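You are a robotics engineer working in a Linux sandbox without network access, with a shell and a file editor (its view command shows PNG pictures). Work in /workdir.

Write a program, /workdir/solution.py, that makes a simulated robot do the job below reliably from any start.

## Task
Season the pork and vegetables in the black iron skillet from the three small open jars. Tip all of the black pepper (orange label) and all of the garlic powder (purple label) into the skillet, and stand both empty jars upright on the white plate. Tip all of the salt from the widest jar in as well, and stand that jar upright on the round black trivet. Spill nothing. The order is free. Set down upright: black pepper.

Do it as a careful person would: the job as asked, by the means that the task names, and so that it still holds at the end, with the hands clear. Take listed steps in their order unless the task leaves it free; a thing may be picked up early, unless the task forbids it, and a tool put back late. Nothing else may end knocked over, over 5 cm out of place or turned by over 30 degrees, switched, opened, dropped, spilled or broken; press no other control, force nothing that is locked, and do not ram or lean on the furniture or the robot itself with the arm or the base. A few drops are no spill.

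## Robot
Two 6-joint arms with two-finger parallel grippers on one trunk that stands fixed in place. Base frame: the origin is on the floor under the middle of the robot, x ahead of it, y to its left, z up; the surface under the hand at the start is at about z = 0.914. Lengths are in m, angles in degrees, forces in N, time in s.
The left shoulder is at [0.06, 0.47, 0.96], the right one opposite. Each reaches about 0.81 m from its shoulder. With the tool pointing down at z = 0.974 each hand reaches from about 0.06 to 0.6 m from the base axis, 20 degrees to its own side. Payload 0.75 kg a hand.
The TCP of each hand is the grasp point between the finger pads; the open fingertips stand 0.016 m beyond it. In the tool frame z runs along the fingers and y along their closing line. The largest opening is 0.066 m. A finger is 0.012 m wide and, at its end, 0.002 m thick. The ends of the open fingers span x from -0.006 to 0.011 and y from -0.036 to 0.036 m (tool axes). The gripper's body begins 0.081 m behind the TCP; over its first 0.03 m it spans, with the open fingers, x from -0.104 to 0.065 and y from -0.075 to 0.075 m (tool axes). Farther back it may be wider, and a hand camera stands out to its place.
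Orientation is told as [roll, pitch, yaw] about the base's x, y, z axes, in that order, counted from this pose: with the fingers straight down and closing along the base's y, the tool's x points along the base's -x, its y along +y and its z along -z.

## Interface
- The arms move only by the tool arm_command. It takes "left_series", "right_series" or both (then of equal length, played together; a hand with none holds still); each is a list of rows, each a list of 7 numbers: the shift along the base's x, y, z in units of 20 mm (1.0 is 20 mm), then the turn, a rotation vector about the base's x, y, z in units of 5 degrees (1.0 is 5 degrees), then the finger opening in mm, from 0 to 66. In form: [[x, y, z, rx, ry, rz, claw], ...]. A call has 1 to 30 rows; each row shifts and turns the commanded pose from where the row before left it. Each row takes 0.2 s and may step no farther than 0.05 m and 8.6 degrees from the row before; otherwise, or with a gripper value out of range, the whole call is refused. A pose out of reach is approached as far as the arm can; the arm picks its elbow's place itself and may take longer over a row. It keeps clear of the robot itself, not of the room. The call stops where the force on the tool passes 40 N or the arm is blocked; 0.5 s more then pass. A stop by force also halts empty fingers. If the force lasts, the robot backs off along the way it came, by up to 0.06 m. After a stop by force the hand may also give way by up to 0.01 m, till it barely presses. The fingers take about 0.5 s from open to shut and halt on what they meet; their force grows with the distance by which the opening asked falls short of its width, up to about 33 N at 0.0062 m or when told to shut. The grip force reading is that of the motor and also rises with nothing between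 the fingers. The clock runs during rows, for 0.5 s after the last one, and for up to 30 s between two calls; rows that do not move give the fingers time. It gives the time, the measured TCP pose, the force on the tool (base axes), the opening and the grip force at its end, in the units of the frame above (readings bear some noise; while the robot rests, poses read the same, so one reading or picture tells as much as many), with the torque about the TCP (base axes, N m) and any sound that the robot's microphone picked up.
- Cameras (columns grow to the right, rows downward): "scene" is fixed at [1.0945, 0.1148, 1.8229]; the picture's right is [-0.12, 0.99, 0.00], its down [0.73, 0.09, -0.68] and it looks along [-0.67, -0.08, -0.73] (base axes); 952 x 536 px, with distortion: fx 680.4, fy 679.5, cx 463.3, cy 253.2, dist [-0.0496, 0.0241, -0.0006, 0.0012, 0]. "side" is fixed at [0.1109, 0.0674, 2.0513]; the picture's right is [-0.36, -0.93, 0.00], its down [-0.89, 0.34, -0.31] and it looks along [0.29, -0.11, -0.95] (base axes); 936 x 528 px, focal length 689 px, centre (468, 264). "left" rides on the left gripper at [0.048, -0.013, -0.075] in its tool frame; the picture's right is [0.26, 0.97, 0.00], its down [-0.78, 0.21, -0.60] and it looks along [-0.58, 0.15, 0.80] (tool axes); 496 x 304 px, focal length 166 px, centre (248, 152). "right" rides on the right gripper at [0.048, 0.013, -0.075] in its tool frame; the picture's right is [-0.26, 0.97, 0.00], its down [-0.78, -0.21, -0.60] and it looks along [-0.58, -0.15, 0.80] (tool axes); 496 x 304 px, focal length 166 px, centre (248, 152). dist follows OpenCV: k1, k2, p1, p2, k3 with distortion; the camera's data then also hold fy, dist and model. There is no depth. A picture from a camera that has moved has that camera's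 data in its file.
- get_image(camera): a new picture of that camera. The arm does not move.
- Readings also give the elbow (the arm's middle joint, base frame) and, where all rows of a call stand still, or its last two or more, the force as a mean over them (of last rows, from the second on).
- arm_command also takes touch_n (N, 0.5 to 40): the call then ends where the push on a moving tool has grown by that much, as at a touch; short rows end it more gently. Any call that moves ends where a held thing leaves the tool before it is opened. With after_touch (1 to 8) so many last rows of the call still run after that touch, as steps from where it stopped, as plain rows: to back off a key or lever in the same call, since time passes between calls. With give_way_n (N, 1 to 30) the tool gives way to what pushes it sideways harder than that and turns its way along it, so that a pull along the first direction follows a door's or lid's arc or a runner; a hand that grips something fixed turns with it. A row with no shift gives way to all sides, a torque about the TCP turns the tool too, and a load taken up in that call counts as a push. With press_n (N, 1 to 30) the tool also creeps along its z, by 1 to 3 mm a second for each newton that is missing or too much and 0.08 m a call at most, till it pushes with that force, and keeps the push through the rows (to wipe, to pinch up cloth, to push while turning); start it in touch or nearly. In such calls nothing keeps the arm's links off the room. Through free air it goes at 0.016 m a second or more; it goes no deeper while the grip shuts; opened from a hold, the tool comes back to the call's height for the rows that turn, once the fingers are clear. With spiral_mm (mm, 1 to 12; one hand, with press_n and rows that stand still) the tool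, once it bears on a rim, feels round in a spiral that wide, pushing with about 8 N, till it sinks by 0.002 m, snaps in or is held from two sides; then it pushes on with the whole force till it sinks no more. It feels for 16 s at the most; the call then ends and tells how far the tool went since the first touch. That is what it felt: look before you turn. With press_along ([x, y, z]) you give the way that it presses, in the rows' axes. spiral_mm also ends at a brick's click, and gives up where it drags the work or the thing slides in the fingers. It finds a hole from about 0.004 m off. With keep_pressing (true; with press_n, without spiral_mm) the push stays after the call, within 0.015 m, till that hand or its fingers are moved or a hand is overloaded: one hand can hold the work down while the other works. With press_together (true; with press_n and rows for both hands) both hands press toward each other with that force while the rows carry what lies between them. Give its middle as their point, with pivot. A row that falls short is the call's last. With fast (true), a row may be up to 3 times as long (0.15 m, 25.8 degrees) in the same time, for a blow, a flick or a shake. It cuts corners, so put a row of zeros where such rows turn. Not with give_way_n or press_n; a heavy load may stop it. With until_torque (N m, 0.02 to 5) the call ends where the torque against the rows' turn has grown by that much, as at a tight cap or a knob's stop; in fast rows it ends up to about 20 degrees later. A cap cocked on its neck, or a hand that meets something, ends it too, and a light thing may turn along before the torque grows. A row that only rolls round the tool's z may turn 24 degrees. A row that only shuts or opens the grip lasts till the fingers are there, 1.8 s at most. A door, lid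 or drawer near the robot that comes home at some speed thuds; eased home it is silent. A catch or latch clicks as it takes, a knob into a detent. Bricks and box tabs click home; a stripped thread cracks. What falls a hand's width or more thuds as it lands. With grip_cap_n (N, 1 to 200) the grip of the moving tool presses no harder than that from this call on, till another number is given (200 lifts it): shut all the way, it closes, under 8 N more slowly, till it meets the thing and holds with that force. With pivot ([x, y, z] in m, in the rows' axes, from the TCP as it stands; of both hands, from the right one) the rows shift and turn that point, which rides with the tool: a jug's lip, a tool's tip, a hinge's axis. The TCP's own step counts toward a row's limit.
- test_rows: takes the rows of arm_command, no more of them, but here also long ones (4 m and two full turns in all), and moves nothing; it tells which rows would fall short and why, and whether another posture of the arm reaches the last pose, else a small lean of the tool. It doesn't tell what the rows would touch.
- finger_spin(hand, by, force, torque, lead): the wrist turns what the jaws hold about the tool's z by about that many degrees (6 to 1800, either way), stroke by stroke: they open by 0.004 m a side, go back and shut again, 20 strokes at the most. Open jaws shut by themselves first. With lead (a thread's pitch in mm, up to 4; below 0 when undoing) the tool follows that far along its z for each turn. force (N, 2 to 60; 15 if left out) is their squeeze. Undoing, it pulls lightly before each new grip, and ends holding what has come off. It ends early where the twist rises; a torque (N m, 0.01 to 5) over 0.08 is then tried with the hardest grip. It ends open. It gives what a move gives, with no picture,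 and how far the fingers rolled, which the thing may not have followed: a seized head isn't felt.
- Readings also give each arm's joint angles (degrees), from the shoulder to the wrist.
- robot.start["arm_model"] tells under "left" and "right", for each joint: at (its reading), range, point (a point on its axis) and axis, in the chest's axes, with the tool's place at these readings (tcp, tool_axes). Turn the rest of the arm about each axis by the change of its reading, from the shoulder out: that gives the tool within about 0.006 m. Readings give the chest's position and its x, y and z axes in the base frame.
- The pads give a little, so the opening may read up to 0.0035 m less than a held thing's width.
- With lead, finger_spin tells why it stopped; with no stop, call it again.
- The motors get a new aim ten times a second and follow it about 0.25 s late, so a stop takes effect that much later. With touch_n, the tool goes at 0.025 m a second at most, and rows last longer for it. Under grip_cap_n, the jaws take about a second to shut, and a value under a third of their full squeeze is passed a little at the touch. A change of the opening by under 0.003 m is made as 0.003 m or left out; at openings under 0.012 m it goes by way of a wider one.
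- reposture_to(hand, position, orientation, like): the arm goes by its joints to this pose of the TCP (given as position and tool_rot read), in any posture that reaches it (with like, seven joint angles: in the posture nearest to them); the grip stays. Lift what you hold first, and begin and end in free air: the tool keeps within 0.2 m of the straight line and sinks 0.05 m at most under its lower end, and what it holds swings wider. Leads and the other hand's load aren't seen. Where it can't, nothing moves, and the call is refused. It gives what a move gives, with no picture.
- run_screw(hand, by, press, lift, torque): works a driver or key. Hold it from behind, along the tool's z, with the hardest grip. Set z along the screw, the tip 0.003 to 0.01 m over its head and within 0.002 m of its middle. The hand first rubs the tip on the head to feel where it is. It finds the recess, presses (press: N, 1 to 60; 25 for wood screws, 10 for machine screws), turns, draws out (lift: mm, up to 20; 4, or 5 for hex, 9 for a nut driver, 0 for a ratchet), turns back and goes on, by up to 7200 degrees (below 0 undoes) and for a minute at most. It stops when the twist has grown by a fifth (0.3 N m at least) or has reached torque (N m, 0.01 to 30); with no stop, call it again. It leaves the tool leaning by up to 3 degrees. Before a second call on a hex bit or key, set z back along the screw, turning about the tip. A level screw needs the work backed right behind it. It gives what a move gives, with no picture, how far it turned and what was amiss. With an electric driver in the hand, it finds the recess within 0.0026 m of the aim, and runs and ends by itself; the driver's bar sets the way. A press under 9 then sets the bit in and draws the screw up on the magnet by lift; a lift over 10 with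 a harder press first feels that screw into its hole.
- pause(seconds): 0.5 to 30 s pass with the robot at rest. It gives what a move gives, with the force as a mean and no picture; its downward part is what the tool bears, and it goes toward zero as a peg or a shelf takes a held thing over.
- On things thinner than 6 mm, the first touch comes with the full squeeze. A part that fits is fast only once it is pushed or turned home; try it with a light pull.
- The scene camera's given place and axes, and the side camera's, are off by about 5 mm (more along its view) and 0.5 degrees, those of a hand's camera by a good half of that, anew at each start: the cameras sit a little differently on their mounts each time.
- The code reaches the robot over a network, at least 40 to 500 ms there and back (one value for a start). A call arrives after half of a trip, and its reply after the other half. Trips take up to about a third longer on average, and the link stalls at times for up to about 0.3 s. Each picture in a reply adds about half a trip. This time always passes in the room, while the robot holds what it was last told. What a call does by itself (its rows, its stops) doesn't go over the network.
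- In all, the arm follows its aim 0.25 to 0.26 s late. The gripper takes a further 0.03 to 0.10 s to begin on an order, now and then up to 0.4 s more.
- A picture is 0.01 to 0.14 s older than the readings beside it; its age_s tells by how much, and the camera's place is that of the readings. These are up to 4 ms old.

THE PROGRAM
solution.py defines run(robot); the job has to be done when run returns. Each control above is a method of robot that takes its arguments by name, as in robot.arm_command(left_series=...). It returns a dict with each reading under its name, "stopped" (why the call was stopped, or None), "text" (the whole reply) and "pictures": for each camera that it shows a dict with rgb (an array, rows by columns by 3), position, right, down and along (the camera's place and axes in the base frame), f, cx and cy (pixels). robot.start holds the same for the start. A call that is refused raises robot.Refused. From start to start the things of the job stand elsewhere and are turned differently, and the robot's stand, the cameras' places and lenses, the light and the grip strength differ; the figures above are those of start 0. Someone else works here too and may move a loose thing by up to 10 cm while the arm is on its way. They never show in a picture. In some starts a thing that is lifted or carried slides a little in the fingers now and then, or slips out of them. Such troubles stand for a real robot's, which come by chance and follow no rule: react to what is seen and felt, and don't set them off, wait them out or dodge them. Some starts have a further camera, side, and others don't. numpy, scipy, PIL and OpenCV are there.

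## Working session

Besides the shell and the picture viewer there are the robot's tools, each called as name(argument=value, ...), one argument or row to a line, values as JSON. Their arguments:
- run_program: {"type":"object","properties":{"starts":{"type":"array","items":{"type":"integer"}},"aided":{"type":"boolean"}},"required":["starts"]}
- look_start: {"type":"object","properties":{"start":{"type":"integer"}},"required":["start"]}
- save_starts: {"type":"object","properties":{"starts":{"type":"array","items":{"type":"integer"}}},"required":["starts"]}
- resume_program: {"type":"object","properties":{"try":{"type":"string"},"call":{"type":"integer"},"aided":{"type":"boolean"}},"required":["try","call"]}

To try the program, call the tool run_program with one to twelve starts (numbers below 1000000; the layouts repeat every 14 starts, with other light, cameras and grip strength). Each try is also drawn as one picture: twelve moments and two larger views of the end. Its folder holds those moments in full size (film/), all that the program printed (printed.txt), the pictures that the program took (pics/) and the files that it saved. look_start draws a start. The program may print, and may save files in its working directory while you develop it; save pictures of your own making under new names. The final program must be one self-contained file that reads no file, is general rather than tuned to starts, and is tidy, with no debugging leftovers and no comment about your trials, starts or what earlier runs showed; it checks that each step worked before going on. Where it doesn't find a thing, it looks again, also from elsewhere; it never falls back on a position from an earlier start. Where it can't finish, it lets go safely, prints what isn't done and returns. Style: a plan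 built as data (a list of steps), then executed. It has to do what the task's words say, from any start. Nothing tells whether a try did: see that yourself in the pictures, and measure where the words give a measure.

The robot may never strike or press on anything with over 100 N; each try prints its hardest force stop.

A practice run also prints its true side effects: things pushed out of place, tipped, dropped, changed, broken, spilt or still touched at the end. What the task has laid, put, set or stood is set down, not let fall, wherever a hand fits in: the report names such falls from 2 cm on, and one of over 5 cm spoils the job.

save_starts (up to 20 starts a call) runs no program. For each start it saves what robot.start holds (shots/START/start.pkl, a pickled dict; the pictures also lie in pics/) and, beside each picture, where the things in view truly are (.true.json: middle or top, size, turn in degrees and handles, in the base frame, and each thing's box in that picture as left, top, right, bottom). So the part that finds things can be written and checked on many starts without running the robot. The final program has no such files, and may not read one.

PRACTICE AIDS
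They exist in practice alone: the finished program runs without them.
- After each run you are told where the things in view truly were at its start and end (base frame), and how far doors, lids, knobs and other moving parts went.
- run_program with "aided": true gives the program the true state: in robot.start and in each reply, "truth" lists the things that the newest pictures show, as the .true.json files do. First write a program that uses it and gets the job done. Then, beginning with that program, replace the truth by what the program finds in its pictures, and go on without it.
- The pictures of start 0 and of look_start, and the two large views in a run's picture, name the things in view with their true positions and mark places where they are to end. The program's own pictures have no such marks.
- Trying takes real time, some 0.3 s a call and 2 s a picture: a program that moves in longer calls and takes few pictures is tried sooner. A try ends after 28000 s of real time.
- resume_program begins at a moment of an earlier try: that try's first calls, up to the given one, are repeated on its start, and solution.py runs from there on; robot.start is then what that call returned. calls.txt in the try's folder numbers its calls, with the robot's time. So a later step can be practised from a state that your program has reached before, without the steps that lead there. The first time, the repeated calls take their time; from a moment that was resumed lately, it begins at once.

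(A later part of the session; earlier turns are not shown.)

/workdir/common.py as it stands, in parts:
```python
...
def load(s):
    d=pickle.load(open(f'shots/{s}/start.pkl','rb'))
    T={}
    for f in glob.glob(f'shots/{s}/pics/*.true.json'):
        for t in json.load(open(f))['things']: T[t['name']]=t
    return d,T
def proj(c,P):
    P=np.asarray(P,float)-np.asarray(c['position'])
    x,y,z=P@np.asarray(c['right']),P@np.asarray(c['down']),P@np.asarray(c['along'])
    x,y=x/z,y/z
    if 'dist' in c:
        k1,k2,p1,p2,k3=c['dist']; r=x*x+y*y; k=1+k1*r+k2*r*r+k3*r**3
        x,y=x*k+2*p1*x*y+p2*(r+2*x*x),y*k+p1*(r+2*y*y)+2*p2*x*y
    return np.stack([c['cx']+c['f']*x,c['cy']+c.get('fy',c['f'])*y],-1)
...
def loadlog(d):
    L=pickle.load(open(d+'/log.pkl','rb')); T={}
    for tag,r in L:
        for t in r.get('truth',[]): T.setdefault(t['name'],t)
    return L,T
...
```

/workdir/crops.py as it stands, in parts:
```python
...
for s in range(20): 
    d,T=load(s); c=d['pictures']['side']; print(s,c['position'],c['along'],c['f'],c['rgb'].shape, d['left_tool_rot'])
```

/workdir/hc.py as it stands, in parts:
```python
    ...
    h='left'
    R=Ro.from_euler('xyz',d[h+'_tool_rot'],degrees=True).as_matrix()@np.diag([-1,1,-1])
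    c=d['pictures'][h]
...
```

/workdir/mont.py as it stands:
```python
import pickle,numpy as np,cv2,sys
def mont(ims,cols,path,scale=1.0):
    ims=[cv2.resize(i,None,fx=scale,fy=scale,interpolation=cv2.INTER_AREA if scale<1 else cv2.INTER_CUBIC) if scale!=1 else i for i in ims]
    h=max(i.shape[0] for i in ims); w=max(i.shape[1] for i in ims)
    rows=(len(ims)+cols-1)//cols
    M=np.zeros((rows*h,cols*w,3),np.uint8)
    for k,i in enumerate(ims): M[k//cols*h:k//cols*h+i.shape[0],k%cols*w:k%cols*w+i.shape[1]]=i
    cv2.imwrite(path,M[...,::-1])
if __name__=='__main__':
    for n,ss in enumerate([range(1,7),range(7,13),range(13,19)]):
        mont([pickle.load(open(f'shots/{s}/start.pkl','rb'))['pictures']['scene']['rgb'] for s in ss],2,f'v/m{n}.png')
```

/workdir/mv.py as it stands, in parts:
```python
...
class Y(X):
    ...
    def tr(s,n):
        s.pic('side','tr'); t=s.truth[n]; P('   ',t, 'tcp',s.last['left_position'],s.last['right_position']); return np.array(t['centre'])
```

```bash
cd /workdir; mkdir -p src; cat > src/a_head.py <<'E'
"""Season the skillet from three open jars and stand the empty jars on plate and trivet.

The fixed cameras give a rough map of the counter. Each jar is then taken from the side
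with the hand camera on top, so that the camera guides the grasp and looks into the held
jar. A roll of the wrist tips the jar over the skillet; it is set down by feel.
"""
from dataclasses import dataclass

import cv2
import numpy as np
from scipy.optimize import least_squares
from scipy.spatial.transform import Rotation

COUNTER_Z = 0.914
UP = np.array([0.0, 0.0, 1.0])
WORK_AREA = (0.22, 0.86, -0.58, 0.62)   # x from, x to, y from, y to


@dataclass(frozen=True)
class Kind:
    """A round thing. Heights count from its foot; the rim is the circle that is seen."""
    name: str
    radius: float
    height: float
    rim_radius: float
    rim_height: float
    floor: float = 0.0      # height at which things stand on or in it


PEPPER = Kind("black pepper jar", 0.020, 0.086, 0.0176, 0.070)
GARLIC = Kind("garlic powder jar", 0.020, 0.086, 0.0176, 0.070)
SALT = Kind("salt jar", 0.027, 0.080, 0.0245, 0.065)
SKILLET = Kind("skillet", 0.130, 0.049, 0.129, 0.048, 0.006)
PLATE = Kind("plate", 0.100, 0.020, 0.0995, 0.019, 0.008)
TRIVET = Kind("trivet", 0.090, 0.018, 0.090, 0.014, 0.018)
JARS = (PEPPER, GARLIC, SALT)
DISHES = (SKILLET, PLATE, TRIVET)


# ---------------------------------------------------------------- geometry

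def turn(rotvec):
    return cv2.Rodrigues(np.asarray(rotvec, float))[0]


def rotvec_of(matrix):
    return Rotation.from_matrix(matrix).as_rotvec()


def heading(azimuth):
    a = np.radians(azimuth)
    return np.array([np.cos(a), np.sin(a), 0.0])


def spokes(count):
    a = np.arange(count) * 2 * np.pi / count
    return np.stack([np.cos(a), np.sin(a), np.zeros(count)], axis=1)


def at_height(point, z):
    return np.array([point[0], point[1], z])


def apart(a, b):
    """Distance of two points as seen from above."""
    return float(np.hypot(a[0] - b[0], a[1] - b[1]))

E
cat > col.py <<'E'
from common import *
import os
S=sorted(map(int,os.listdir('shots')))
ims=[]
for s in S[::2]:
    d,T=load(s); c=d['pictures']['scene']
    X,Y=np.meshgrid(np.linspace(0.4,0.8,40),np.linspace(-0.45,0.45,80)); uv=proj(c,np.stack([X,Y,X*0+0.914],-1)).astype(np.float32)
    px=cv2.remap(c['rgb'],uv[...,0],uv[...,1],1).reshape(-1,3).astype(float); px=px[px.sum(1)>np.percentile(px.sum(1),40)]
    ref=np.median(px,0); L=np.log((c['rgb']+15.)/(ref+15)).astype(np.float32)
    row=[]
    for n in('black pepper jar','garlic powder jar','coarse salt jar'):
        u,v=proj(c,T[n]['centre']); l=cv2.getRectSubPix(L,(64,64),(float(u),float(v)))
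        rb=l[...,0]-l[...,2]; pu=np.minimum(l[...,0],l[...,2])-l[...,1]
        f={'b':rb/0.7,'g':pu/0.2,'c':-rb/0.25}[n[0]]
        row+=[np.clip(np.exp(l)*180,0,255).astype(np.uint8),cv2.applyColorMap(np.clip(f*128+128,0,255).astype(np.uint8),cv2.COLORMAP_TURBO)[...,::-1]]
    ims+=row
mont(ims,18,'v/s.png',1.6)
E
python3 col.py
```

```text
(no output)
```

View /workdir/v/s.png

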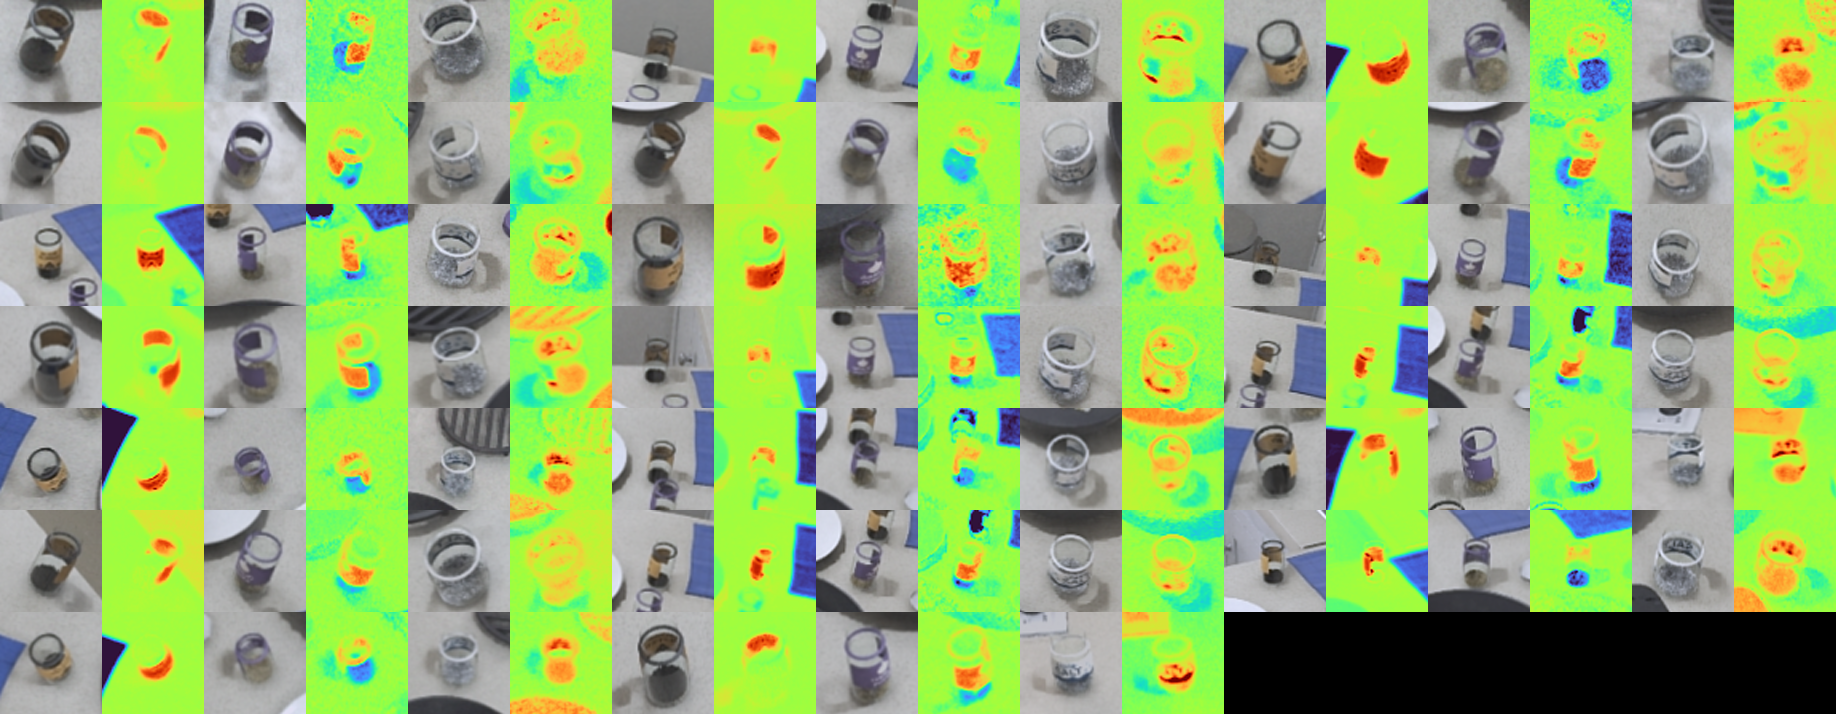

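```bash
cd /workdir; cat > src/b_vision.py <<'E'

# ---------------------------------------------------------------- vision

def ramp(value, low, high):
    return np.clip((value - low) / (high - low), 0.0, 1.0)


class View:
    """A picture with its camera. Colours are logarithms, relative to the counter's."""

    def __init__(self, picture):
        self.position = np.array(picture["position"], float)
        self.axes = np.array([picture["right"], picture["down"], picture["along"]], float)
        self.focal = np.array([picture["f"], picture.get("fy", picture["f"])], float)
        self.middle = np.array([picture["cx"], picture["cy"]], float) - 0.5
        self.dist = picture.get("dist")
        self.rgb = np.asarray(picture["rgb"], np.float32)
        self.free = np.ones(self.rgb.shape[:2], np.float32)
        logs = np.log((self.rgb + 15) / (self.counter_colour() + 15)).astype(np.float32)
        self.light = logs.mean(axis=2)
        red, green, blue = np.moveaxis(cv2.GaussianBlur(logs, (0, 0), 0.7), 2, 0)
        self.warm = red - blue
        self.purple = np.minimum(red, blue) - green

    def counter_colour(self):
        points = Grid((0.35, 0.8, -0.45, 0.45), 0.008).points(COUNTER_Z)
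        seen = self.sample(self.free, points) > 0.99
        colours = self.sample(self.rgb, points)[seen]
        if len(colours) < 100:
            colours = self.rgb.reshape(-1, 3)
        light = colours.sum(axis=1)
        return np.median(colours[light >= 0.6 * np.percentile(light, 80)], axis=0)

    def project(self, points):
        local = (np.asarray(points, float) - self.position) @ self.axes.T
        depth = np.maximum(local[..., 2], 1e-3)
        x, y = np.clip(local[..., 0] / depth, -9, 9), np.clip(local[..., 1] / depth, -9, 9)
        if self.dist is not None:
            k1, k2, p1, p2, k3 = self.dist
            r2 = x * x + y * y
            gain = 1 + r2 * (k1 + r2 * (k2 + r2 * k3))
            x, y = (x * gain + 2 * p1 * x * y + p2 * (r2 + 2 * x * x),
                    y * gain + p1 * (r2 + 2 * y * y) + 2 * p2 * x * y)
        return np.stack([x, y], axis=-1) * self.focal + self.middle

    def sample(self, image, points):
        """The image's values at a table of points in the room; zero outside the picture."""
        pixels = np.clip(self.project(points), -9, 9999).astype(np.float32)
        return cv2.remap(image, pixels[..., 0], pixels[..., 1], cv2.INTER_LINEAR)

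    def hide(self, solids):
        """Marks the convex solids, each given by its corners, as blocking the view."""
        for corners in solids:
            corners = corners[(corners - self.position) @ self.axes[2] > 0.01]
            if len(corners) > 2:
                hull = cv2.convexHull(self.project(corners).astype(np.int32))
                cv2.fillConvexPoly(self.free, hull, 0.0)

    def rim_image(self, kind):
        """An image in which the thing's rim is bright; one is a clear contrast."""
        if kind is PEPPER:
            return -self.light / 0.3
        if kind is GARLIC:
            return (self.purple - 0.35 * self.light) / 0.15
        if kind in (SALT, PLATE):
            return (self.light - 0.6 * self.warm) / 0.12
        return -self.light / 0.4

    def tint_image(self, kind):
        """How well each pixel's colour fits the thing, from 0 to 1."""
        if kind is PEPPER:
            return ramp(self.warm, 0.15, 0.4)
        if kind is GARLIC:
            return ramp(self.purple, 0.03, 0.12) * ramp(-self.warm, 0.05, 0.2)
        if kind is SALT:
            return (ramp(-self.warm, 0.03, 0.12) * ramp(self.light, -1.2, -0.8)
                    * ramp(-self.purple, -0.1, -0.04))
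        if kind is PLATE:
            return ramp(self.light - 1.5 * np.maximum(self.warm, -0.15), -0.1, 0.1)
        return ramp(-self.light, 0.25, 0.55) * ramp(-np.abs(self.warm), -0.5, -0.35)


class Grid:
    """Evenly spaced places in a rectangle of the counter."""

    def __init__(self, area, step):
        self.step = step
        self.x, self.y = np.meshgrid(np.arange(area[0], area[1], step),
                                     np.arange(area[2], area[3], step), indexing="ij")

    @classmethod
    def around(cls, point, reach, step):
        return cls((point[0] - reach, point[0] + reach, point[1] - reach, point[1] + reach), step)

    def points(self, z):
        return np.stack([self.x, self.y, np.full_like(self.x, z)], axis=-1)

    def shifted(self, layer, offset):
        """At each place, the layer's value at that offset from it."""
        move = np.float32([[1, 0, -offset[1] / self.step], [0, 1, -offset[0] / self.step]])
        return cv2.warpAffine(layer, move, layer.shape[::-1])

    def mean_within(self, layer, radius, inner=-1.0):
        span = np.arange(-int(radius / self.step), int(radius / self.step) + 1) * self.step
        distance = np.hypot(span[:, None], span[None, :])
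        kernel = ((distance <= radius) & (distance > inner)).astype(np.float32)
        return cv2.filter2D(layer, -1, kernel / kernel.sum(), borderType=cv2.BORDER_CONSTANT)

    def distance_to(self, point):
        return np.hypot(self.x - point[0], self.y - point[1])

    def best(self, score):
        index = np.unravel_index(np.argmax(score), score.shape)
        return np.array([self.x[index], self.y[index]]), float(score[index])


def jar_score(view, jar, grid, foot_z):
    """At each place, the evidence for that jar standing there: its ring and its colours."""
    points = grid.points(foot_z + jar.rim_height)
    layer, free = view.sample(view.rim_image(jar), points), view.sample(view.free, points)
    ring, directions = 0.0, spokes(24)
    for spoke in directions:
        inside, on, outside = (grid.shifted(layer, spoke * (jar.rim_radius + step))
                               for step in (-0.0045, 0.0, 0.0045))
        ridge = 0.75 * np.minimum(on - inside, on - outside) + 0.125 * (2 * on - inside - outside)
        seen = grid.shifted(free, spoke * (jar.rim_radius + 0.0045)) > 0.99
        ring = ring + np.clip(np.tanh(ridge), -0.3, 1.0) * seen / len(directions)
    tint = view.tint_image(jar) * view.free
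    share = np.mean([grid.mean_within(view.sample(tint, grid.points(foot_z + height)), jar.radius)
                     for height in (0.025, 0.04, 0.055)], axis=0)
    return np.maximum(ring, 0.0) * (0.15 + 0.85 * ramp(share, 0.0, 0.15))


def dish_score(view, dish, grid, foot_z):
    """At each place, the evidence for that dish lying there: its outline and its colour."""
    points = grid.points(foot_z + dish.rim_height)
    layer, free = view.sample(view.rim_image(dish), points), view.sample(view.free, points)
    edge, count, directions = 0.0, 0.0, spokes(48)
    for spoke in directions:
        inner, outer = spoke * (dish.rim_radius - 0.005), spoke * (dish.rim_radius + 0.005)
        seen = (grid.shifted(free, inner) > 0.99) & (grid.shifted(free, outer) > 0.99)
        edge = edge + np.tanh(grid.shifted(layer, inner) - grid.shifted(layer, outer)) * seen
        count = count + seen
    edge = edge / np.maximum(count, 0.4 * len(directions))
    share = (grid.mean_within(view.sample(view.tint_image(dish), points) * free, dish.radius)
             / np.maximum(grid.mean_within(free, dish.radius), 0.2))
    return (np.maximum(edge, 0.0) * ramp(share, 0.3, 0.7)).astype(np.float32)


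def score_map(view, kind, grid, foot_z=COUNTER_Z):
    return (jar_score if kind in JARS else dish_score)(view, kind, grid, foot_z)

E
cat > ev1.py <<'E'
from common import *
import os,sys,time
exec(open('src/a_head.py').read()); exec(open('src/b_vision.py').read())
NM={PEPPER:'black pepper jar',GARLIC:'garlic powder jar',SALT:'coarse salt jar',SKILLET:'iron skillet',PLATE:'side plate',TRIVET:'trivet'}
if __name__=='__main__':
  S=sorted(map(int,os.listdir('shots'))); res={}
  kinds=[k for k in NM if len(sys.argv)<2 or any(a in k.name for a in sys.argv[1:])]
  for s in S:
    d,T=load(s)
    for cam in('scene','side'):
        if cam not in d['pictures']: continue
        v=View(d['pictures'][cam])
        for k in kinds:
            g=Grid(WORK_AREA,0.002 if k in JARS else 0.004); m=score_map(v,k,g)
            p=np.array(T[NM[k]]['centre'])-([0.0625,0,0] if k is SKILLET else 0)
            near=g.distance_to(p)<0.035
            a,sa=g.best(m*near); b,sb=g.best(m*~near)
            res.setdefault((k.name,cam),[]).append((sa/max(sb,1e-3),s,sa,sb,apart(a,p),b-p[:2]))
  for k,r in res.items():
    r.sort(key=lambda x:x[0]); A=np.array([x[2:5] for x in r])
    print(k,'true',np.percentile(A[:,0],[0,10,50]).round(2),'false',np.percentile(A[:,1],[50,90,100]).round(2),'err',np.percentile(A[:,2],[50,100]).round(3))
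    print('    ',' | '.join('%d %.2f/%.2f %s'%(x[1],x[2],x[3],x[5].round(2)) for x in r[:4]))
E
time python3 ev1.py
```

```text
('black pepper jar', 'scene') true [0.04 0.11 0.43] false [0.16 0.26 0.3 ] err [0.008 0.033]
     900002 0.04/0.22 [ 0.23 -0.73] | 6 0.07/0.20 [-0.1  -0.39] | 8 0.08/0.21 [ 0.23 -0.44] | 0 0.11/0.27 [ 0.25 -0.52]
('garlic powder jar', 'scene') true [0.02 0.04 0.17] false [0.26 0.34 0.39] err [0.014 0.03 ]
     106 0.02/0.26 [ 0.1  -0.42] | 13 0.03/0.34 [ 0.12 -0.47] | 8 0.03/0.30 [ 0.13 -0.38] | 77778 0.04/0.34 [ 0.11 -0.42]
('salt jar', 'scene') true [0.2  0.28 0.59] false [0.29 0.4  0.44] err [0.008 0.025]
     900001 0.20/0.29 [0.1  0.26] | 654321 0.26/0.35 [0.01 0.58] | 109 0.32/0.33 [-0.2   0.06] | 3 0.31/0.32 [0.01 0.58]
('skillet', 'scene') true [0.17 0.27 0.59] false [0.46 0.52 0.6 ] err [0.01  0.025]
     8 0.20/0.38 [-0.26  0.38] | 1 0.17/0.31 [-0.38  0.33] | 19 0.26/0.37 [-0.24 -0.39] | 107 0.27/0.37 [-0.34 -0.46]
('plate', 'scene') true [0.67 0.87 0.95] false [0.46 0.52 0.68] err [0.008 0.026]
     2 0.67/0.48 [ 0.   -0.76] | 14 0.96/0.68 [0.18 0.1 ] | 3 0.95/0.58 [0.16 0.13] | 9 0.87/0.53 [ 0.01 -0.77]
('trivet', 'scene') true [0.6  0.7  0.76] false [0.48 0.6  0.74] err [0.01  0.032]
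     109 0.60/0.59 [-0.17 -0.11] | 107 0.71/0.63 [-0.26  0.72] | 5000 0.70/0.58 [-0.27  0.72] | 10 0.75/0.60 [-0.22  0.68]
('black pepper jar', 'side') true [0.01 0.07 0.4 ] false [0.14 0.26 0.29] err [0.006 0.027]
     77778 0.01/0.13 [ 0.22 -0.67] | 106 0.02/0.17 [ 0.24 -0.48] | 4 0.03/0.22 [-0.13 -0.33] | 13 0.07/0.25 [ 0.28 -0.04]
('garlic powder jar', 'side') true [0.02 0.04 0.1 ] false [0.14 0.3  0.37] err [0.008 0.019]
     10 0.03/0.18 [ 0.09 -0.41] | 13 0.08/0.32 [ 0.08 -0.42] | 106 0.04/0.16 [ 0.1  -0.37] | 654321 0.05/0.17 [ 0.09 -0.44]
('salt jar', 'side') true [0.49 0.67 0.78] false [0.3  0.34 0.45] err [0.006 0.013]
     100 0.78/0.45 [ 0.07 -0.28] | 104 0.49/0.24 [0.09 0.25] | 106 0.66/0.32 [ 0.13 -0.39] | 11 0.50/0.24 [-0.1   0.36]
('skillet', 'side') true [0.41 0.68 0.81] false [0.37 0.48 0.52] err [0.007 0.014]
     11 0.41/0.32 [-0.26 -0.46] | 900001 0.52/0.34 [-0.27  0.4 ] | 106 0.85/0.52 [-0.27  0.08] | 107 0.84/0.51 [-0.29 -0.08]
('plate', 'side') true [0.71 0.9  0.97] false [0.38 0.49 0.57] err [0.007 0.013]
     2 0.71/0.43 [0.   0.12] | 105 0.95/0.57 [ 0.27 -0.79] | 104 0.97/0.52 [ 0.28 -0.84] | 17 0.94/0.49 [ 0.28 -0.78]
('trivet', 'side') true [0.58 0.82 0.88] false [0.4  0.46 0.55] err [0.006 0.017]
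     900001 0.59/0.41 [-0.14  0.36] | 11 0.58/0.38 [-0.14  0.25] | 102 0.86/0.55 [ 0.28 -0.22] | 109 0.64/0.41 [0.13 0.93]
real	1m23.727s
user	1m30.989s
sys	0m9.194s
```

```bash
cd /workdir; cat > unwrap.py <<'E'
from ev1 import *
S=sorted(map(int,os.listdir('shots')))
ph=np.radians(np.arange(-180,180,4.)); zs=np.arange(0.09,-0.004,-0.001)
acc={k:[[],[]] for k in JARS}
for s in S:
    d,T=load(s); v=View(d['pictures']['scene'])
    logs=np.log((v.rgb+15)/(v.counter_colour()+15)).astype(np.float32)
    for k in JARS:
        ref=TRIVET if k is SALT else PLATE
        p=np.array(T[NM[ref]]['centre']); g=Grid.around(p,0.15,0.001); off=g.best(dish_score(v,ref,g,COUNTER_Z)*(g.distance_to(p)<0.03))[0]-p[:2]
        p=np.array(T[NM[k]]['centre'])[:2]+off
        g=Grid.around(p,0.045,0.001); q,sc=g.best(jar_score(v,k,g,COUNTER_Z)*(g.distance_to(p)<0.008))
        if sc>0.25: p=q
        a=ph+np.radians(T[NM[k]]['yaw']); n=np.stack([np.cos(a),np.sin(a),0*a],1)
        P=np.array([p[0],p[1],COUNTER_Z])+n[None]*k.radius+zs[:,None,None]*UP
        im=v.sample(logs,P); e=v.position[:2]-p; e/=np.linalg.norm(e); f=n[:,:2]@e
        for j,m in enumerate((f>0.4,f<-0.4)):
            x=im.copy(); x[:,~m]=np.nan; acc[k][j].append(x)
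ims=[]
for j in(0,1):
  for k in JARS:
    m=np.nanmedian(acc[k][j],0); ims.append(np.clip(np.exp(np.nan_to_num(m))*190,0,255).astype(np.uint8))
    if j==0:
        print(k.name)
        for z in (0.002,0.006,0.01,0.014,0.018,0.022,0.026,0.03,0.04,0.046,0.05,0.054,0.058,0.062,0.066,0.07,0.074):
            i=int(round((0.09-z)/0.001)); print('  ',z,*[np.nanmean(np.roll(m[i],sh,0)[36:54],0).round(2) for sh in(0,22,45,-22)])
    else: print(k.name,'inside',*[np.nanmean(np.roll(m[42],sh,0)[36:54],0).round(2) for sh in(0,22,45,-22)])
mont(ims,3,'v/s.png',4)
E
python3 unwrap.py 2>/dev/null
```

```text
black pepper jar
   0.002 [-0.49 -0.5  -0.49] [-0.21 -0.2  -0.22] [-0.48 -0.48 -0.5 ] [-0.41 -0.41 -0.41]
   0.006 [-0.58 -0.58 -0.59] [-0.32 -0.31 -0.32] [-0.55 -0.56 -0.58] [-0.54 -0.54 -0.55]
   0.01 [-0.8  -0.8  -0.81] [-0.51 -0.5  -0.52] [-0.65 -0.65 -0.67] [-0.7  -0.7  -0.71]
   0.014 [-0.92 -0.93 -0.97] [-0.75 -0.76 -0.78] [-0.78 -0.79 -0.81] [-0.79 -0.79 -0.79]
   0.018 [-0.95 -0.96 -0.99] [-0.83 -0.84 -0.87] [-0.82 -0.84 -0.86] [-0.82 -0.83 -0.82]
   0.022 [-0.91 -0.96 -1.04] [-0.78 -0.83 -0.89] [-0.78 -0.82 -0.88] [-0.87 -0.88 -0.88]
   0.026 [-0.7  -0.79 -0.93] [-0.63 -0.73 -0.88] [-0.63 -0.7  -0.82] [-0.86 -0.87 -0.88]
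   0.03 [-0.54 -0.66 -0.82] [-0.57 -0.71 -0.92] [-0.5  -0.6  -0.78] [-0.84 -0.84 -0.85]
   0.04 [-0.45 -0.59 -0.78] [-0.24 -0.41 -0.69] [-0.43 -0.55 -0.76] [-0.6  -0.6  -0.62]
   0.046 [-0.36 -0.5  -0.71] [-0.36 -0.56 -0.9 ] [-0.46 -0.59 -0.8 ] [-0.51 -0.52 -0.55]
   0.05 [-0.35 -0.49 -0.72] [-0.29 -0.46 -0.78] [-0.42 -0.56 -0.78] [-0.6  -0.6  -0.64]
   0.054 [-0.43 -0.55 -0.76] [-0.31 -0.49 -0.82] [-0.34 -0.45 -0.66] [-0.6  -0.61 -0.64]
   0.058 [-0.36 -0.45 -0.58] [-0.21 -0.34 -0.55] [-0.34 -0.43 -0.59] [-0.59 -0.63 -0.66]
   0.062 [-0.4  -0.48 -0.58] [-0.31 -0.39 -0.52] [-0.39 -0.45 -0.55] [-0.62 -0.68 -0.73]
   0.066 [-0.48 -0.54 -0.62] [-0.42 -0.47 -0.54] [-0.41 -0.45 -0.51] [-0.69 -0.76 -0.82]
   0.07 [-0.63 -0.65 -0.68] [-0.55 -0.57 -0.61] [-0.57 -0.6  -0.63] [-0.78 -0.83 -0.88]
   0.074 [-0.71 -0.73 -0.75] [-0.63 -0.63 -0.64] [-0.77 -0.77 -0.79] [-0.75 -0.8  -0.83]
garlic powder jar
   0.002 [-0.29 -0.29 -0.32] [-0.43 -0.44 -0.47] [-0.44 -0.45 -0.5 ] [-0.3  -0.3  -0.32]
   0.006 [-0.41 -0.42 -0.45] [-0.52 -0.53 -0.58] [-0.51 -0.52 -0.56] [-0.36 -0.36 -0.4 ]
   0.01 [-0.46 -0.47 -0.53] [-0.58 -0.61 -0.68] [-0.54 -0.57 -0.63] [-0.42 -0.43 -0.51]
   0.014 [-0.48 -0.5  -0.56] [-0.6  -0.65 -0.75] [-0.54 -0.58 -0.69] [-0.4  -0.43 -0.54]
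   0.018 [-0.46 -0.49 -0.56] [-0.6  -0.65 -0.75] [-0.52 -0.56 -0.66] [-0.41 -0.44 -0.55]
   0.022 [-0.48 -0.51 -0.54] [-0.64 -0.69 -0.73] [-0.53 -0.57 -0.65] [-0.44 -0.48 -0.59]
   0.026 [-0.54 -0.6  -0.56] [-0.65 -0.71 -0.65] [-0.61 -0.66 -0.68] [-0.46 -0.5  -0.62]
   0.03 [-0.62 -0.68 -0.57] [-0.52 -0.57 -0.45] [-0.7  -0.77 -0.69] [-0.46 -0.5  -0.61]
   0.04 [-0.65 -0.72 -0.57] [-0.51 -0.57 -0.43] [-0.72 -0.79 -0.66] [-0.33 -0.35 -0.45]
   0.046 [-0.65 -0.71 -0.52] [-0.36 -0.42 -0.31] [-0.73 -0.8  -0.67] [-0.28 -0.3  -0.37]
   0.05 [-0.59 -0.66 -0.48] [-0.38 -0.44 -0.32] [-0.71 -0.78 -0.63] [-0.29 -0.31 -0.37]
   0.054 [-0.55 -0.61 -0.45] [-0.59 -0.66 -0.47] [-0.66 -0.71 -0.6 ] [-0.33 -0.35 -0.4 ]
   0.058 [-0.47 -0.51 -0.4 ] [-0.58 -0.64 -0.49] [-0.53 -0.56 -0.48] [-0.36 -0.38 -0.4 ]
   0.062 [-0.4  -0.42 -0.37] [-0.22 -0.22 -0.16] [-0.33 -0.34 -0.25] [-0.43 -0.45 -0.42]
   0.066 [-0.39 -0.41 -0.3 ] [-0.15 -0.14 -0.11] [-0.26 -0.26 -0.2 ] [-0.42 -0.45 -0.35]
   0.07 [-0.4  -0.43 -0.28] [-0.37 -0.39 -0.26] [-0.38 -0.39 -0.26] [-0.41 -0.43 -0.3 ]
   0.074 [-0.44 -0.46 -0.3 ] [-0.39 -0.42 -0.26] [-0.39 -0.41 -0.27] [-0.43 -0.46 -0.31]
salt jar
   0.002 [-0.32 -0.32 -0.32] [-0.43 -0.43 -0.45] [-0.27 -0.27 -0.29] [-0.29 -0.29 -0.3 ]
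   0.006 [-0.38 -0.37 -0.37] [-0.5  -0.51 -0.52] [-0.33 -0.33 -0.34] [-0.35 -0.34 -0.35]
   0.01 [-0.42 -0.41 -0.41] [-0.54 -0.54 -0.55] [-0.37 -0.36 -0.36] [-0.4  -0.39 -0.39]
   0.014 [-0.42 -0.4  -0.38] [-0.55 -0.53 -0.52] [-0.35 -0.34 -0.33] [-0.34 -0.31 -0.28]
   0.018 [-0.4  -0.38 -0.36] [-0.5  -0.48 -0.46] [-0.32 -0.31 -0.29] [-0.3  -0.27 -0.24]
   0.022 [-0.41 -0.38 -0.33] [-0.53 -0.51 -0.47] [-0.34 -0.32 -0.28] [-0.29 -0.26 -0.22]
   0.026 [-0.6  -0.57 -0.5 ] [-0.79 -0.74 -0.65] [-0.51 -0.49 -0.45] [-0.3  -0.28 -0.24]
   0.03 [-0.65 -0.61 -0.54] [-0.79 -0.74 -0.66] [-0.61 -0.58 -0.53] [-0.31 -0.29 -0.24]
   0.04 [-0.23 -0.22 -0.21] [-0.41 -0.39 -0.35] [-0.26 -0.25 -0.23] [-0.34 -0.32 -0.28]
   0.046 [-0.2  -0.19 -0.18] [-0.34 -0.32 -0.28] [-0.23 -0.22 -0.2 ] [-0.31 -0.29 -0.25]
   0.05 [-0.15 -0.14 -0.13] [-0.36 -0.33 -0.29] [-0.2  -0.19 -0.18] [-0.31 -0.29 -0.26]
   0.054 [-0.1  -0.09 -0.07] [-0.2  -0.18 -0.14] [-0.18 -0.17 -0.15] [-0.3  -0.28 -0.25]
   0.058 [-0.21 -0.2  -0.17] [-0.13 -0.11 -0.1 ] [-0.25 -0.24 -0.23] [-0.28 -0.26 -0.23]
   0.062 [-0.33 -0.31 -0.28] [-0.15 -0.13 -0.12] [-0.3  -0.29 -0.27] [-0.26 -0.24 -0.22]
   0.066 [-0.09 -0.08 -0.04] [-0.05 -0.03 -0.01] [-0.12 -0.11 -0.08] [-0.05 -0.03 -0.01]
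   0.07 [0.06 0.08 0.11] [0.03 0.04 0.06] [0.05 0.07 0.11] [0.06 0.07 0.11]
   0.074 [-0.08 -0.06 -0.04] [-0.04 -0.03 -0.04] [-0.01  0.    0.03] [-0.09 -0.07 -0.04]
black pepper jar inside [-0.57 -0.66 -0.76] [-0.9  -0.99 -1.1 ] [-0.52 -0.58 -0.68] [-0.16 -0.16 -0.17]
garlic powder jar inside [-0.7  -0.73 -0.59] [-0.64 -0.69 -0.51] [-0.6  -0.63 -0.48] [-0.08 -0.08 -0.04]
salt jar inside [-0.32 -0.31 -0.3 ] [-0.5  -0.46 -0.41] [-0.28 -0.28 -0.29] [-0.04 -0.04 -0.05]
```

View /workdir/v/s.png

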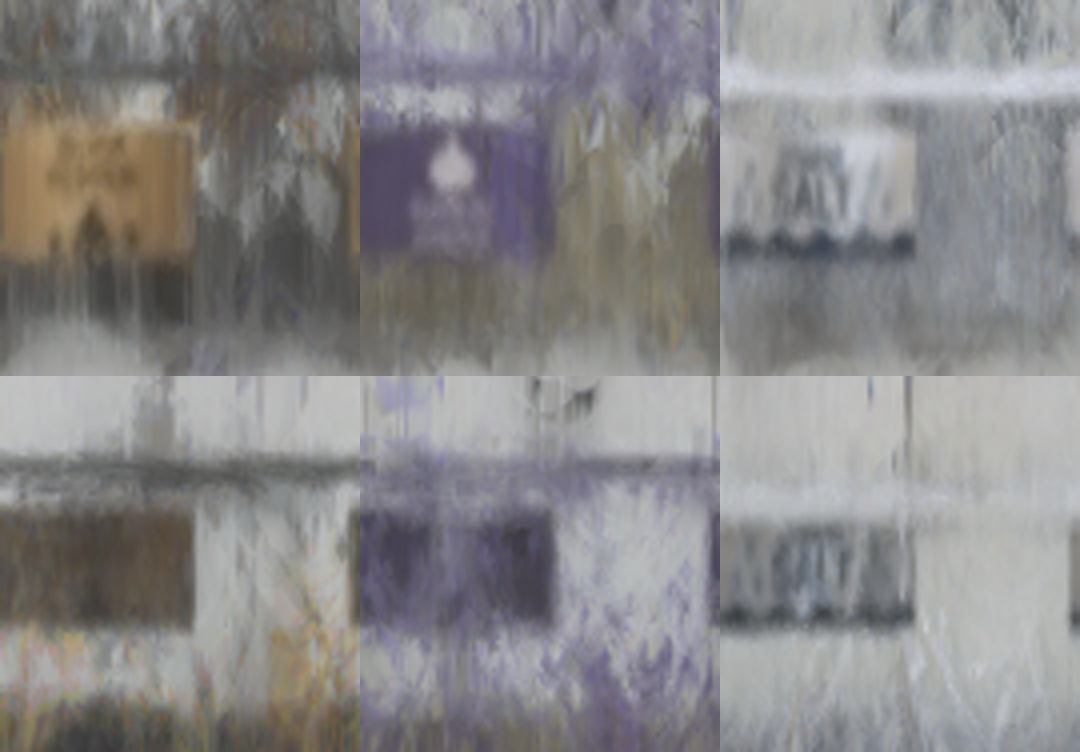

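```bash
cd /workdir; python3 - <<'E'
import re
h=open('src/a_head.py').read()
h=h[:h.index('@dataclass')]+'''@dataclass(frozen=True)
class Kind:
    """A round thing. Heights count from its foot; the rim is the circle that is seen."""
    name: str
    radius: float
    height: float
    rim_radius: float
    rim_height: float
    floor: float = 0.0      # dishes: the height at which things rest on them
    colours: tuple = ()     # jars: ring, label, label's inside, label's hem, grains


# Colours are red, green and blue in percent of the counter's.
PEPPER = Kind("black pepper jar", 0.020, 0.086, 0.0176, 0.071, colours=(
    (33, 33, 33), (90, 68, 43), (43, 37, 29), (70, 55, 37), (28, 28, 28)))
GARLIC = Kind("garlic powder jar", 0.020, 0.086, 0.0176, 0.071, colours=(
    (58, 53, 76), (52, 46, 66), (39, 35, 46), (49, 43, 64), (64, 59, 47)))
SALT = Kind("salt jar", 0.027, 0.080, 0.0245, 0.066, colours=(
    (120, 122, 128), (90, 91, 95), (61, 63, 67), (37, 41, 49), (68, 72, 77)))
SKILLET = Kind("skillet", 0.130, 0.049, 0.129, 0.048, floor=0.006)
PLATE = Kind("plate", 0.100, 0.020, 0.0995, 0.019, floor=0.008)
TRIVET = Kind("trivet", 0.090, 0.018, 0.090, 0.014, floor=0.018)
JARS = (PEPPER, GARLIC, SALT)
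DISHES = (SKILLET, PLATE, TRIVET)
LABEL_HEIGHTS = (0.025, 0.031, 0.057)   # lower edge, top of the hem, upper edge
LABEL_ARC = 200
GRAIN_HEIGHTS = (0.004, 0.018)


'''+h[h.index('# ---------------------------------------------------------------- geometry'):]
open('src/a_head.py','w').write(h)
v=open('src/b_vision.py').read()
i=v.index('def jar_score'); j=v.index('def dish_score')
v=v[:i]+'''def detail(logs, blur):
    """Brightness and two hues of a picture of colour logarithms, less their local mean."""
    red, green, blue = np.moveaxis(logs, 2, 0)
    channels = np.stack([(red + green + blue) / 3, HW * (red - blue),
                         HP * ((red + blue) / 2 - green)], axis=2).astype(np.float32)
    return cv2.GaussianBlur(channels, (0, 0), 0.7) - cv2.GaussianBlur(channels, (0, 0), blur)


def draw_jar(view, jar, foot, corner, size):
    """How the jar would look in a window of the picture, for several turns of its label."""
    columns, rows = np.meshgrid(np.arange(2 * size[0]), np.arange(2 * size[1]))
    rays = view.rays(np.stack([columns, rows], axis=-1) / 2 - 0.25 + corner)
    drift = rays[..., :2] / np.minimum(rays[..., 2:], -0.05)    # sideways per unit of height
    base = (view.position - foot)[:2] - drift * (view.position - foot)[2]
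    slope = np.maximum((drift ** 2).sum(axis=-1), 1e-9)
    nearest = -(base * drift).sum(axis=-1) / slope              # height of the closest approach

    def offset(height):
        return base + drift * height[..., None]

    def distance(low, high):
        return np.linalg.norm(offset(np.clip(nearest, low, high)), axis=-1)

    low, high = jar.rim_height - 0.0012, jar.rim_height + 0.0012
    widest = np.maximum(distance(low, low), distance(high, high))
    ring = (distance(low, high) < jar.rim_radius + 0.0014) & (widest > jar.rim_radius - 0.0014)
    grains = distance(*GRAIN_HEIGHTS) < jar.radius - 0.0035
    chord = np.sqrt(np.maximum(jar.radius ** 2 - distance(-9, 9) ** 2, 0) / slope)
    ring_colour, outside, inside, hem, grain_colour = np.float32(jar.colours) / 100
    drawings = []
    for facing in spokes(8):
        picture = np.ones(chord.shape + (3,), np.float32)
        for height, colour, in_front in ((nearest - chord, inside, False),
                                         (nearest + chord, outside, True)):
            label = ((chord > 0) & (height > LABEL_HEIGHTS[0]) & (height < LABEL_HEIGHTS[2])
                     & (offset(height) @ facing[:2] > jar.radius * np.cos(np.radians(LABEL_ARC / 2))))
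            if not in_front:
                picture[grains] = grain_colour
            picture[label] = colour
            picture[label & (height < LABEL_HEIGHTS[1])] = np.minimum(hem, colour)
        picture[ring] = ring_colour
        drawings.append(np.log(cv2.resize(picture, tuple(size), interpolation=cv2.INTER_AREA)))
    return drawings


def jar_score(view, jar, grid, foot_z):
    """At each place, how well a drawing of the jar standing there matches the picture."""
    score = np.zeros(grid.x.shape, np.float32)
    points = grid.points(foot_z + jar.height / 2)
    distance = view.position[2] - foot_z - jar.height / 2
    tile = max(int(TILE * distance / grid.step), 2)
    blur = BLUR * view.focal[0] / np.linalg.norm(view.position - points.mean(axis=(0, 1)))
    picture = detail(view.logs, blur) * view.free[..., None]
    outline = np.concatenate([spokes(12) * (jar.radius + HALO) + UP * z
                              for z in (0.0, jar.rim_height)])
    for i in range(0, score.shape[0], tile):
        for j in range(0, score.shape[1], tile):
            part = points[i:i + tile, j:j + tile]
            if view.sample(view.free, part).max() < 1:
                continue
            middle = part.mean(axis=(0, 1))
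            foot = at_height(middle, foot_z)
            pixels = view.project(foot + outline)
            corner = np.floor(pixels.min(axis=0))
            size = (pixels.max(axis=0) - corner + 2).astype(int)
            corners = view.project(part) - view.project(middle) + corner
            first = np.floor(corners.min(axis=(0, 1))).astype(int)
            extent = np.ceil(corners.max(axis=(0, 1))).astype(int) - first + size + 1
            if extent.max() > 300:
                continue
            window = cv2.warpAffine(picture, np.float32([[1, 0, -first[0]], [0, 1, -first[1]]]),
                                    tuple(extent))
            mask = np.zeros(size[::-1], np.float32)
            cv2.fillConvexPoly(mask, cv2.convexHull(np.int32(np.round(pixels - corner))), 1.0)
            energy = cv2.matchTemplate((window ** 2).sum(axis=2), mask, cv2.TM_CCORR)
            match = 0.0
            for drawing in draw_jar(view, jar, foot, corner, size):
                pad = int(2 * blur) + 1
                drawing = np.pad(drawing, ((pad, pad), (pad, pad), (0, 0)))
                pattern = detail(drawing, blur)[pad:-pad, pad:-pad] * mask[..., None]
                own = (pattern ** 2).sum()
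                match = np.maximum(match, cv2.matchTemplate(window, pattern, cv2.TM_CCORR)
                                   / np.sqrt(own * (np.maximum(energy, 0) + REG * own)))
            at = (corners - first).astype(np.float32)
            score[i:i + tile, j:j + tile] = cv2.remap(match, at[..., 0], at[..., 1], cv2.INTER_LINEAR)
    return score


'''+v[j:]
v=v.replace("        logs = np.log((self.rgb + 15) / (self.counter_colour() + 15)).astype(np.float32)\n        self.light = logs.mean(axis=2)\n        red, green, blue = np.moveaxis(cv2.GaussianBlur(logs,","        self.logs = np.log((self.rgb + 15) / (self.counter_colour() + 15)).astype(np.float32)\n        self.light = self.logs.mean(axis=2)\n        red, green, blue = np.moveaxis(cv2.GaussianBlur(self.logs,")
v=v.replace("    def sample(self, image","""    def rays(self, pixels):
        flat = (pixels - self.middle) / self.focal
        if self.dist is not None:
            r2 = (flat ** 2).sum(axis=-1, keepdims=True)
            flat = flat / (1 + r2 * (self.dist[0] + r2 * self.dist[1]))
        return flat @ self.axes[:2] + self.axes[2]

    def sample(self, image""")
v=v.replace("def ramp(","HW,HP,TILE,BLUR,HALO,REG=1.5,3.0,0.17,0.012,0.003,0.1\n\ndef ramp(")
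open('src/b_vision.py','w').write(v)
E
time python3 ev1.py jar
```

```text
('black pepper jar', 'scene') true [0.5  0.58 0.69] false [0.44 0.5  0.7 ] err [0.007 0.03 ]
     7 0.50/0.46 [ 0.08 -0.91] | 9 0.79/0.70 [ 0.   -0.04] | 8 0.65/0.52 [ 0.01 -0.09] | 1 0.63/0.50 [ 0.07 -0.85]
('garlic powder jar', 'scene') true [0.45 0.54 0.63] false [0.43 0.47 0.5 ] err [0.007 0.022]
     105 0.45/0.42 [ 0.11 -0.36] | 103 0.50/0.43 [-0.01  0.24] | 14 0.47/0.40 [ 0.19 -0.33] | 5000 0.56/0.45 [-0.01  0.18]
('salt jar', 'scene') true [0.37 0.45 0.56] false [0.48 0.54 0.55] err [0.008 0.027]
     77778 0.37/0.47 [0.06 0.45] | 16 0.46/0.55 [-0.02  0.63] | 106 0.41/0.49 [-0.06  0.68] | 8 0.40/0.45 [-0.04  0.22]
('black pepper jar', 'side') true [0.62 0.63 0.66] false [0.51 0.6  0.66] err [0.006 0.013]
     108 0.66/0.66 [ 0.11 -0.46] | 5 0.62/0.58 [ 0.11 -0.49] | 14 0.63/0.58 [ 0.12 -0.4 ] | 12 0.70/0.64 [ 0.12 -0.45]
('garlic powder jar', 'side') true [0.55 0.58 0.65] false [0.37 0.41 0.42] err [0.005 0.013]
     16 0.55/0.41 [-0.02  0.17] | 6 0.57/0.41 [-0.    0.09] | 102 0.55/0.37 [ 0.11 -0.35] | 1 0.64/0.42 [-0.01  0.18]
('salt jar', 'side') true [0.41 0.44 0.52] false [0.63 0.71 0.74] err [0.006 0.013]
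     17 0.41/0.67 [0.13 0.2 ] | 3 0.45/0.71 [0.12 0.21] | 5 0.46/0.71 [0.11 0.16] | 108 0.44/0.68 [0.12 0.2 ]
real	4m38.520s
user	4m37.928s
sys	0m0.501s
```

```bash
cd /workdir; cat > ev2.py <<'E'
from ev1 import *
import multiprocessing as mp
cv2.setNumThreads(1)
def ring_score(view,jar,grid,foot_z):
    points = grid.points(foot_z + jar.rim_height)
    layer = view.sample(view.rim_image(jar), points)
    ring, directions = 0.0, spokes(24)
    for spoke in directions:
        inside, on, outside = (grid.shifted(layer, spoke * (jar.rim_radius + step)) for step in (-0.0045, 0.0, 0.0045))
        ridge = 0.75 * np.minimum(on - inside, on - outside) + 0.125 * (2 * on - inside - outside)
        ring = ring + np.clip(np.tanh(ridge), -0.3, 1.0) / len(directions)
    return ring
def one(s):
    d,T=load(s); out=[]
    for cam in('scene','side'):
        v=View(d['pictures'][cam]); g=Grid(WORK_AREA,0.002)
        for k in JARS:
            m=jar_score(v,k,g,COUNTER_Z); r=cv2.dilate(ring_score(v,k,g,COUNTER_Z).astype(np.float32),np.ones((3,3)))
            tint=v.tint_image(k)
            sh=np.mean([g.mean_within(v.sample(tint,g.points(COUNTER_Z+h)),k.radius) for h in(0.025,0.04,0.055)],0)
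            sur=g.mean_within(v.sample(tint,g.points(COUNTER_Z+0.04)),0.06,0.045)
            pk=(m==cv2.dilate(m,np.ones((11,11))))&(m>0.25); p=T[NM[k]]['centre']
            out.append((s,cam,k.name,np.stack([m[pk],r[pk],sh[pk],sur[pk],g.x[pk]-p[0],g.y[pk]-p[1],g.x[pk],g.y[pk]],1)))
    return out
if __name__=='__main__':
    S=sorted(map(int,os.listdir('shots')))
    with mp.Pool(2) as P: R=sum(P.map(one,S),[])
    pickle.dump(R,open('cand.pkl','wb'))
E
time OMP_NUM_THREADS=1 OPENBLAS_NUM_THREADS=1 python3 ev2.py
cat > ev3.py <<'E'
from ev1 import *
R=pickle.load(open('cand.pkl','rb'))
def test(name,f):
  for cam in('scene','side'):
    r=[]
    for s,c,n,A in R:
        if n!=name or c!=cam: continue
        sc=f(*A[:,:4].T); near=np.hypot(A[:,4],A[:,5])<0.035
        i=np.argmax(sc*near); j=np.argmax(sc*~near); r.append((sc[i]/sc[j],s,sc[i],sc[j],A[i,:4],A[j,:6]))
    r.sort(key=lambda x:x[0]); print(name,cam,'true',np.percentile([x[2] for x in r],[0,10,50]).round(2),'false',np.percentile([x[3] for x in r],[50,90,100]).round(2))
    for x in r[:3]: print('    %.2f'%x[0],x[1],x[4].round(2),x[5].round(2))
test(PEPPER.name,lambda m,r,sh,su:m*(0.3+0.7*ramp(sh-su,0,0.05))*(0.6+0.4*ramp(r,0,0.4)))
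test(GARLIC.name,lambda m,r,sh,su:m*(0.3+0.7*ramp(sh-su,0,0.05))*(0.6+0.4*ramp(r,0,0.4)))
test(SALT.name,lambda m,r,sh,su:m*(0.3+0.7*ramp(sh-su,0,0.1))*(0.2+0.8*ramp(r,0,0.5)))
E
python3 ev3.py
```

```text
black pepper jar scene true [0.15 0.45 0.66] false [0.22 0.25 0.29]
    0.66 900002 [ 0.58  0.25  0.   -0.  ] [ 0.38 -0.02  0.2   0.   -0.12 -0.34]
    1.58 6 [0.65 0.02 0.04 0.  ] [ 0.38 -0.05  0.1   0.04 -0.13 -0.41]
    1.81 11 [0.66 0.02 0.1  0.  ] [ 0.38 -0.04  0.1   0.01 -0.12 -0.39]
black pepper jar side true [0.17 0.24 0.63] false [0.22 0.3  0.35]
    0.56 4 [ 0.68  0.23  0.   -0.  ] [ 0.37  0.23  0.13  0.   -0.   -0.11]
    0.63 106 [0.7  0.09 0.   0.  ] [ 0.47 -0.03  0.08 -0.    0.02 -0.09]
    0.72 102 [0.63 0.3  0.01 0.  ] [ 0.35  0.37  0.05 -0.   -0.02 -0.12]
garlic powder jar scene true [0.15 0.3  0.47] false [0.24 0.29 0.34]
    0.52 1 [ 0.58 -0.06  0.01  0.  ] [ 0.35  0.2   0.15  0.    0.14 -0.36]
    0.98 8 [ 0.67 -0.03  0.01  0.  ] [ 0.28 -0.05  0.24  0.    0.13 -0.38]
    1.04 6 [0.54 0.09 0.04 0.  ] [ 0.33  0.35  0.31 -0.    0.14 -0.4 ]
garlic powder jar side true [0.2  0.25 0.41] false [0.2  0.32 0.38]
    0.79 10 [0.64 0.08 0.02 0.  ] [ 0.4   0.21  0.36 -0.    0.09 -0.41]
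    1.00 654321 [0.69 0.08 0.02 0.  ] [ 0.4   0.15  0.35  0.    0.09 -0.44]
    1.30 106 [0.58 0.07 0.03 0.  ] [ 0.32  0.12  0.45 -0.    0.1  -0.37]
salt jar scene true [0.26 0.39 0.51] false [0.18 0.25 0.27]
    1.37 77778 [0.37 0.96 0.21 0.02] [0.4  0.31 0.17 0.05 0.21 0.17]
    1.45 17 [0.6  0.28 0.3  0.02] [ 0.53  0.19  0.62  0.4   0.04 -0.12]
    1.45 13 [0.5  0.29 0.3  0.14] [0.43 0.21 0.16 0.05 0.13 0.22]
salt jar side true [0.41 0.44 0.52] false [0.22 0.28 0.39]
    1.18 5 [0.46 0.72 0.29 0.02] [0.71 0.22 0.1  0.   0.11 0.16]
    1.53 14 [0.53 0.84 0.32 0.  ] [0.74 0.17 0.18 0.   0.14 0.16]
    1.53 103 [0.45 0.8  0.37 0.02] [0.64 0.18 0.1  0.   0.1  0.17]
real	2m58.160s
user	5m44.062s
sys	0m1.658s
```

```bash
cd /workdir; cat > fing.py <<'E'
from common import *
import os
from scipy.spatial.transform import Rotation as Ro
S=sorted(map(int,os.listdir('shots')))
ims=[]
for h in('left','right'):
    G=np.array([load(s)[0]['pictures'][h]['rgb'].mean(2) for s in S])
    m=(G<55).mean(0); im=np.repeat((255-m*255).astype(np.uint8)[...,None],3,2).copy()
    im=cv2.resize(im,None,fx=2,fy=2,interpolation=cv2.INTER_CUBIC)
    d=load(0)[0]; c=d['pictures'][h]; R=Ro.from_euler('xyz',d[h+'_tool_rot'],degrees=True).as_matrix()@np.diag([-1,1,-1]); p=np.array(d[h+'_position'])
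    w=0.033
    for s in(1,-1):
        F=np.array([[x,s*(w+y),z] for x,y,z in [(0.006,0,0.016),(-0.006,0,0.016),(0.006,0.003,0.016),(0.015,0.025,-0.025),(0.02,0.045,-0.05),(0.015,0.06,-0.07),(0.02,0,-0.07),(-0.02,0,-0.07)]])
        uv=(proj(c,p+F@R.T))*2
        cv2.polylines(im,[cv2.convexHull(uv.astype(np.int32))],True,(255,0,0),1)
    ims.append(im)
L,T=loadlog('runs/005_start5')
SP=[(0,s*(0.033+y),z,r) for s in(1,-1) for y,z,r in((0.002,0.012,0.006),(0.006,-0.005,0.008),(0.012,-0.025,0.013),(0.018,-0.05,0.02))]+[(0,y,-0.095,0.025) for y in(-0.055,0,0.055)]+[(0,0,z,0.035) for z in(-0.13,-0.17,-0.2)]+[(-0.05,0,-0.125,0.02),(-0.087,0,-0.115,0.028),(0.048,-0.013,-0.08,0.018)]
SP=np.array(SP)
L,T=loadlog('runs/003_start5'); row=[]
for tag,r in L:
    if 'left_position' in r: last=r
    for cam in('scene','side'):
        if cam in r['pictures'] and tag!='start':
            c=r['pictures'][cam]; R=Ro.from_euler('xyz',last['left_tool_rot'],degrees=True).as_matrix()@np.diag([-1,1,-1]); p=np.array(last['left_position'])
            P=p+SP[:,:3]@R.T; im=cv2.resize(np.clip(c['rgb']*1.4,0,255).astype(np.uint8),None,fx=3,fy=3,interpolation=cv2.INTER_CUBIC)
            for q,rr in zip(P,SP[:,3]):
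                u=proj(c,q)*3; cv2.circle(im,(int(u[0]),int(u[1])),int(3*rr*c['f']/((q-c['position'])@c['along'])),(255,0,0),1)
            u=proj(c,p-0.08*R[:,2])*3; row.append(cv2.getRectSubPix(im,(496,608),(float(u[0]),float(u[1]))))
mont(ims+[np.hstack(row[:2]),np.hstack(row[2:])],2,'v/s.png',0.85)
E
python3 fing.py
```

```text
(no output)
```

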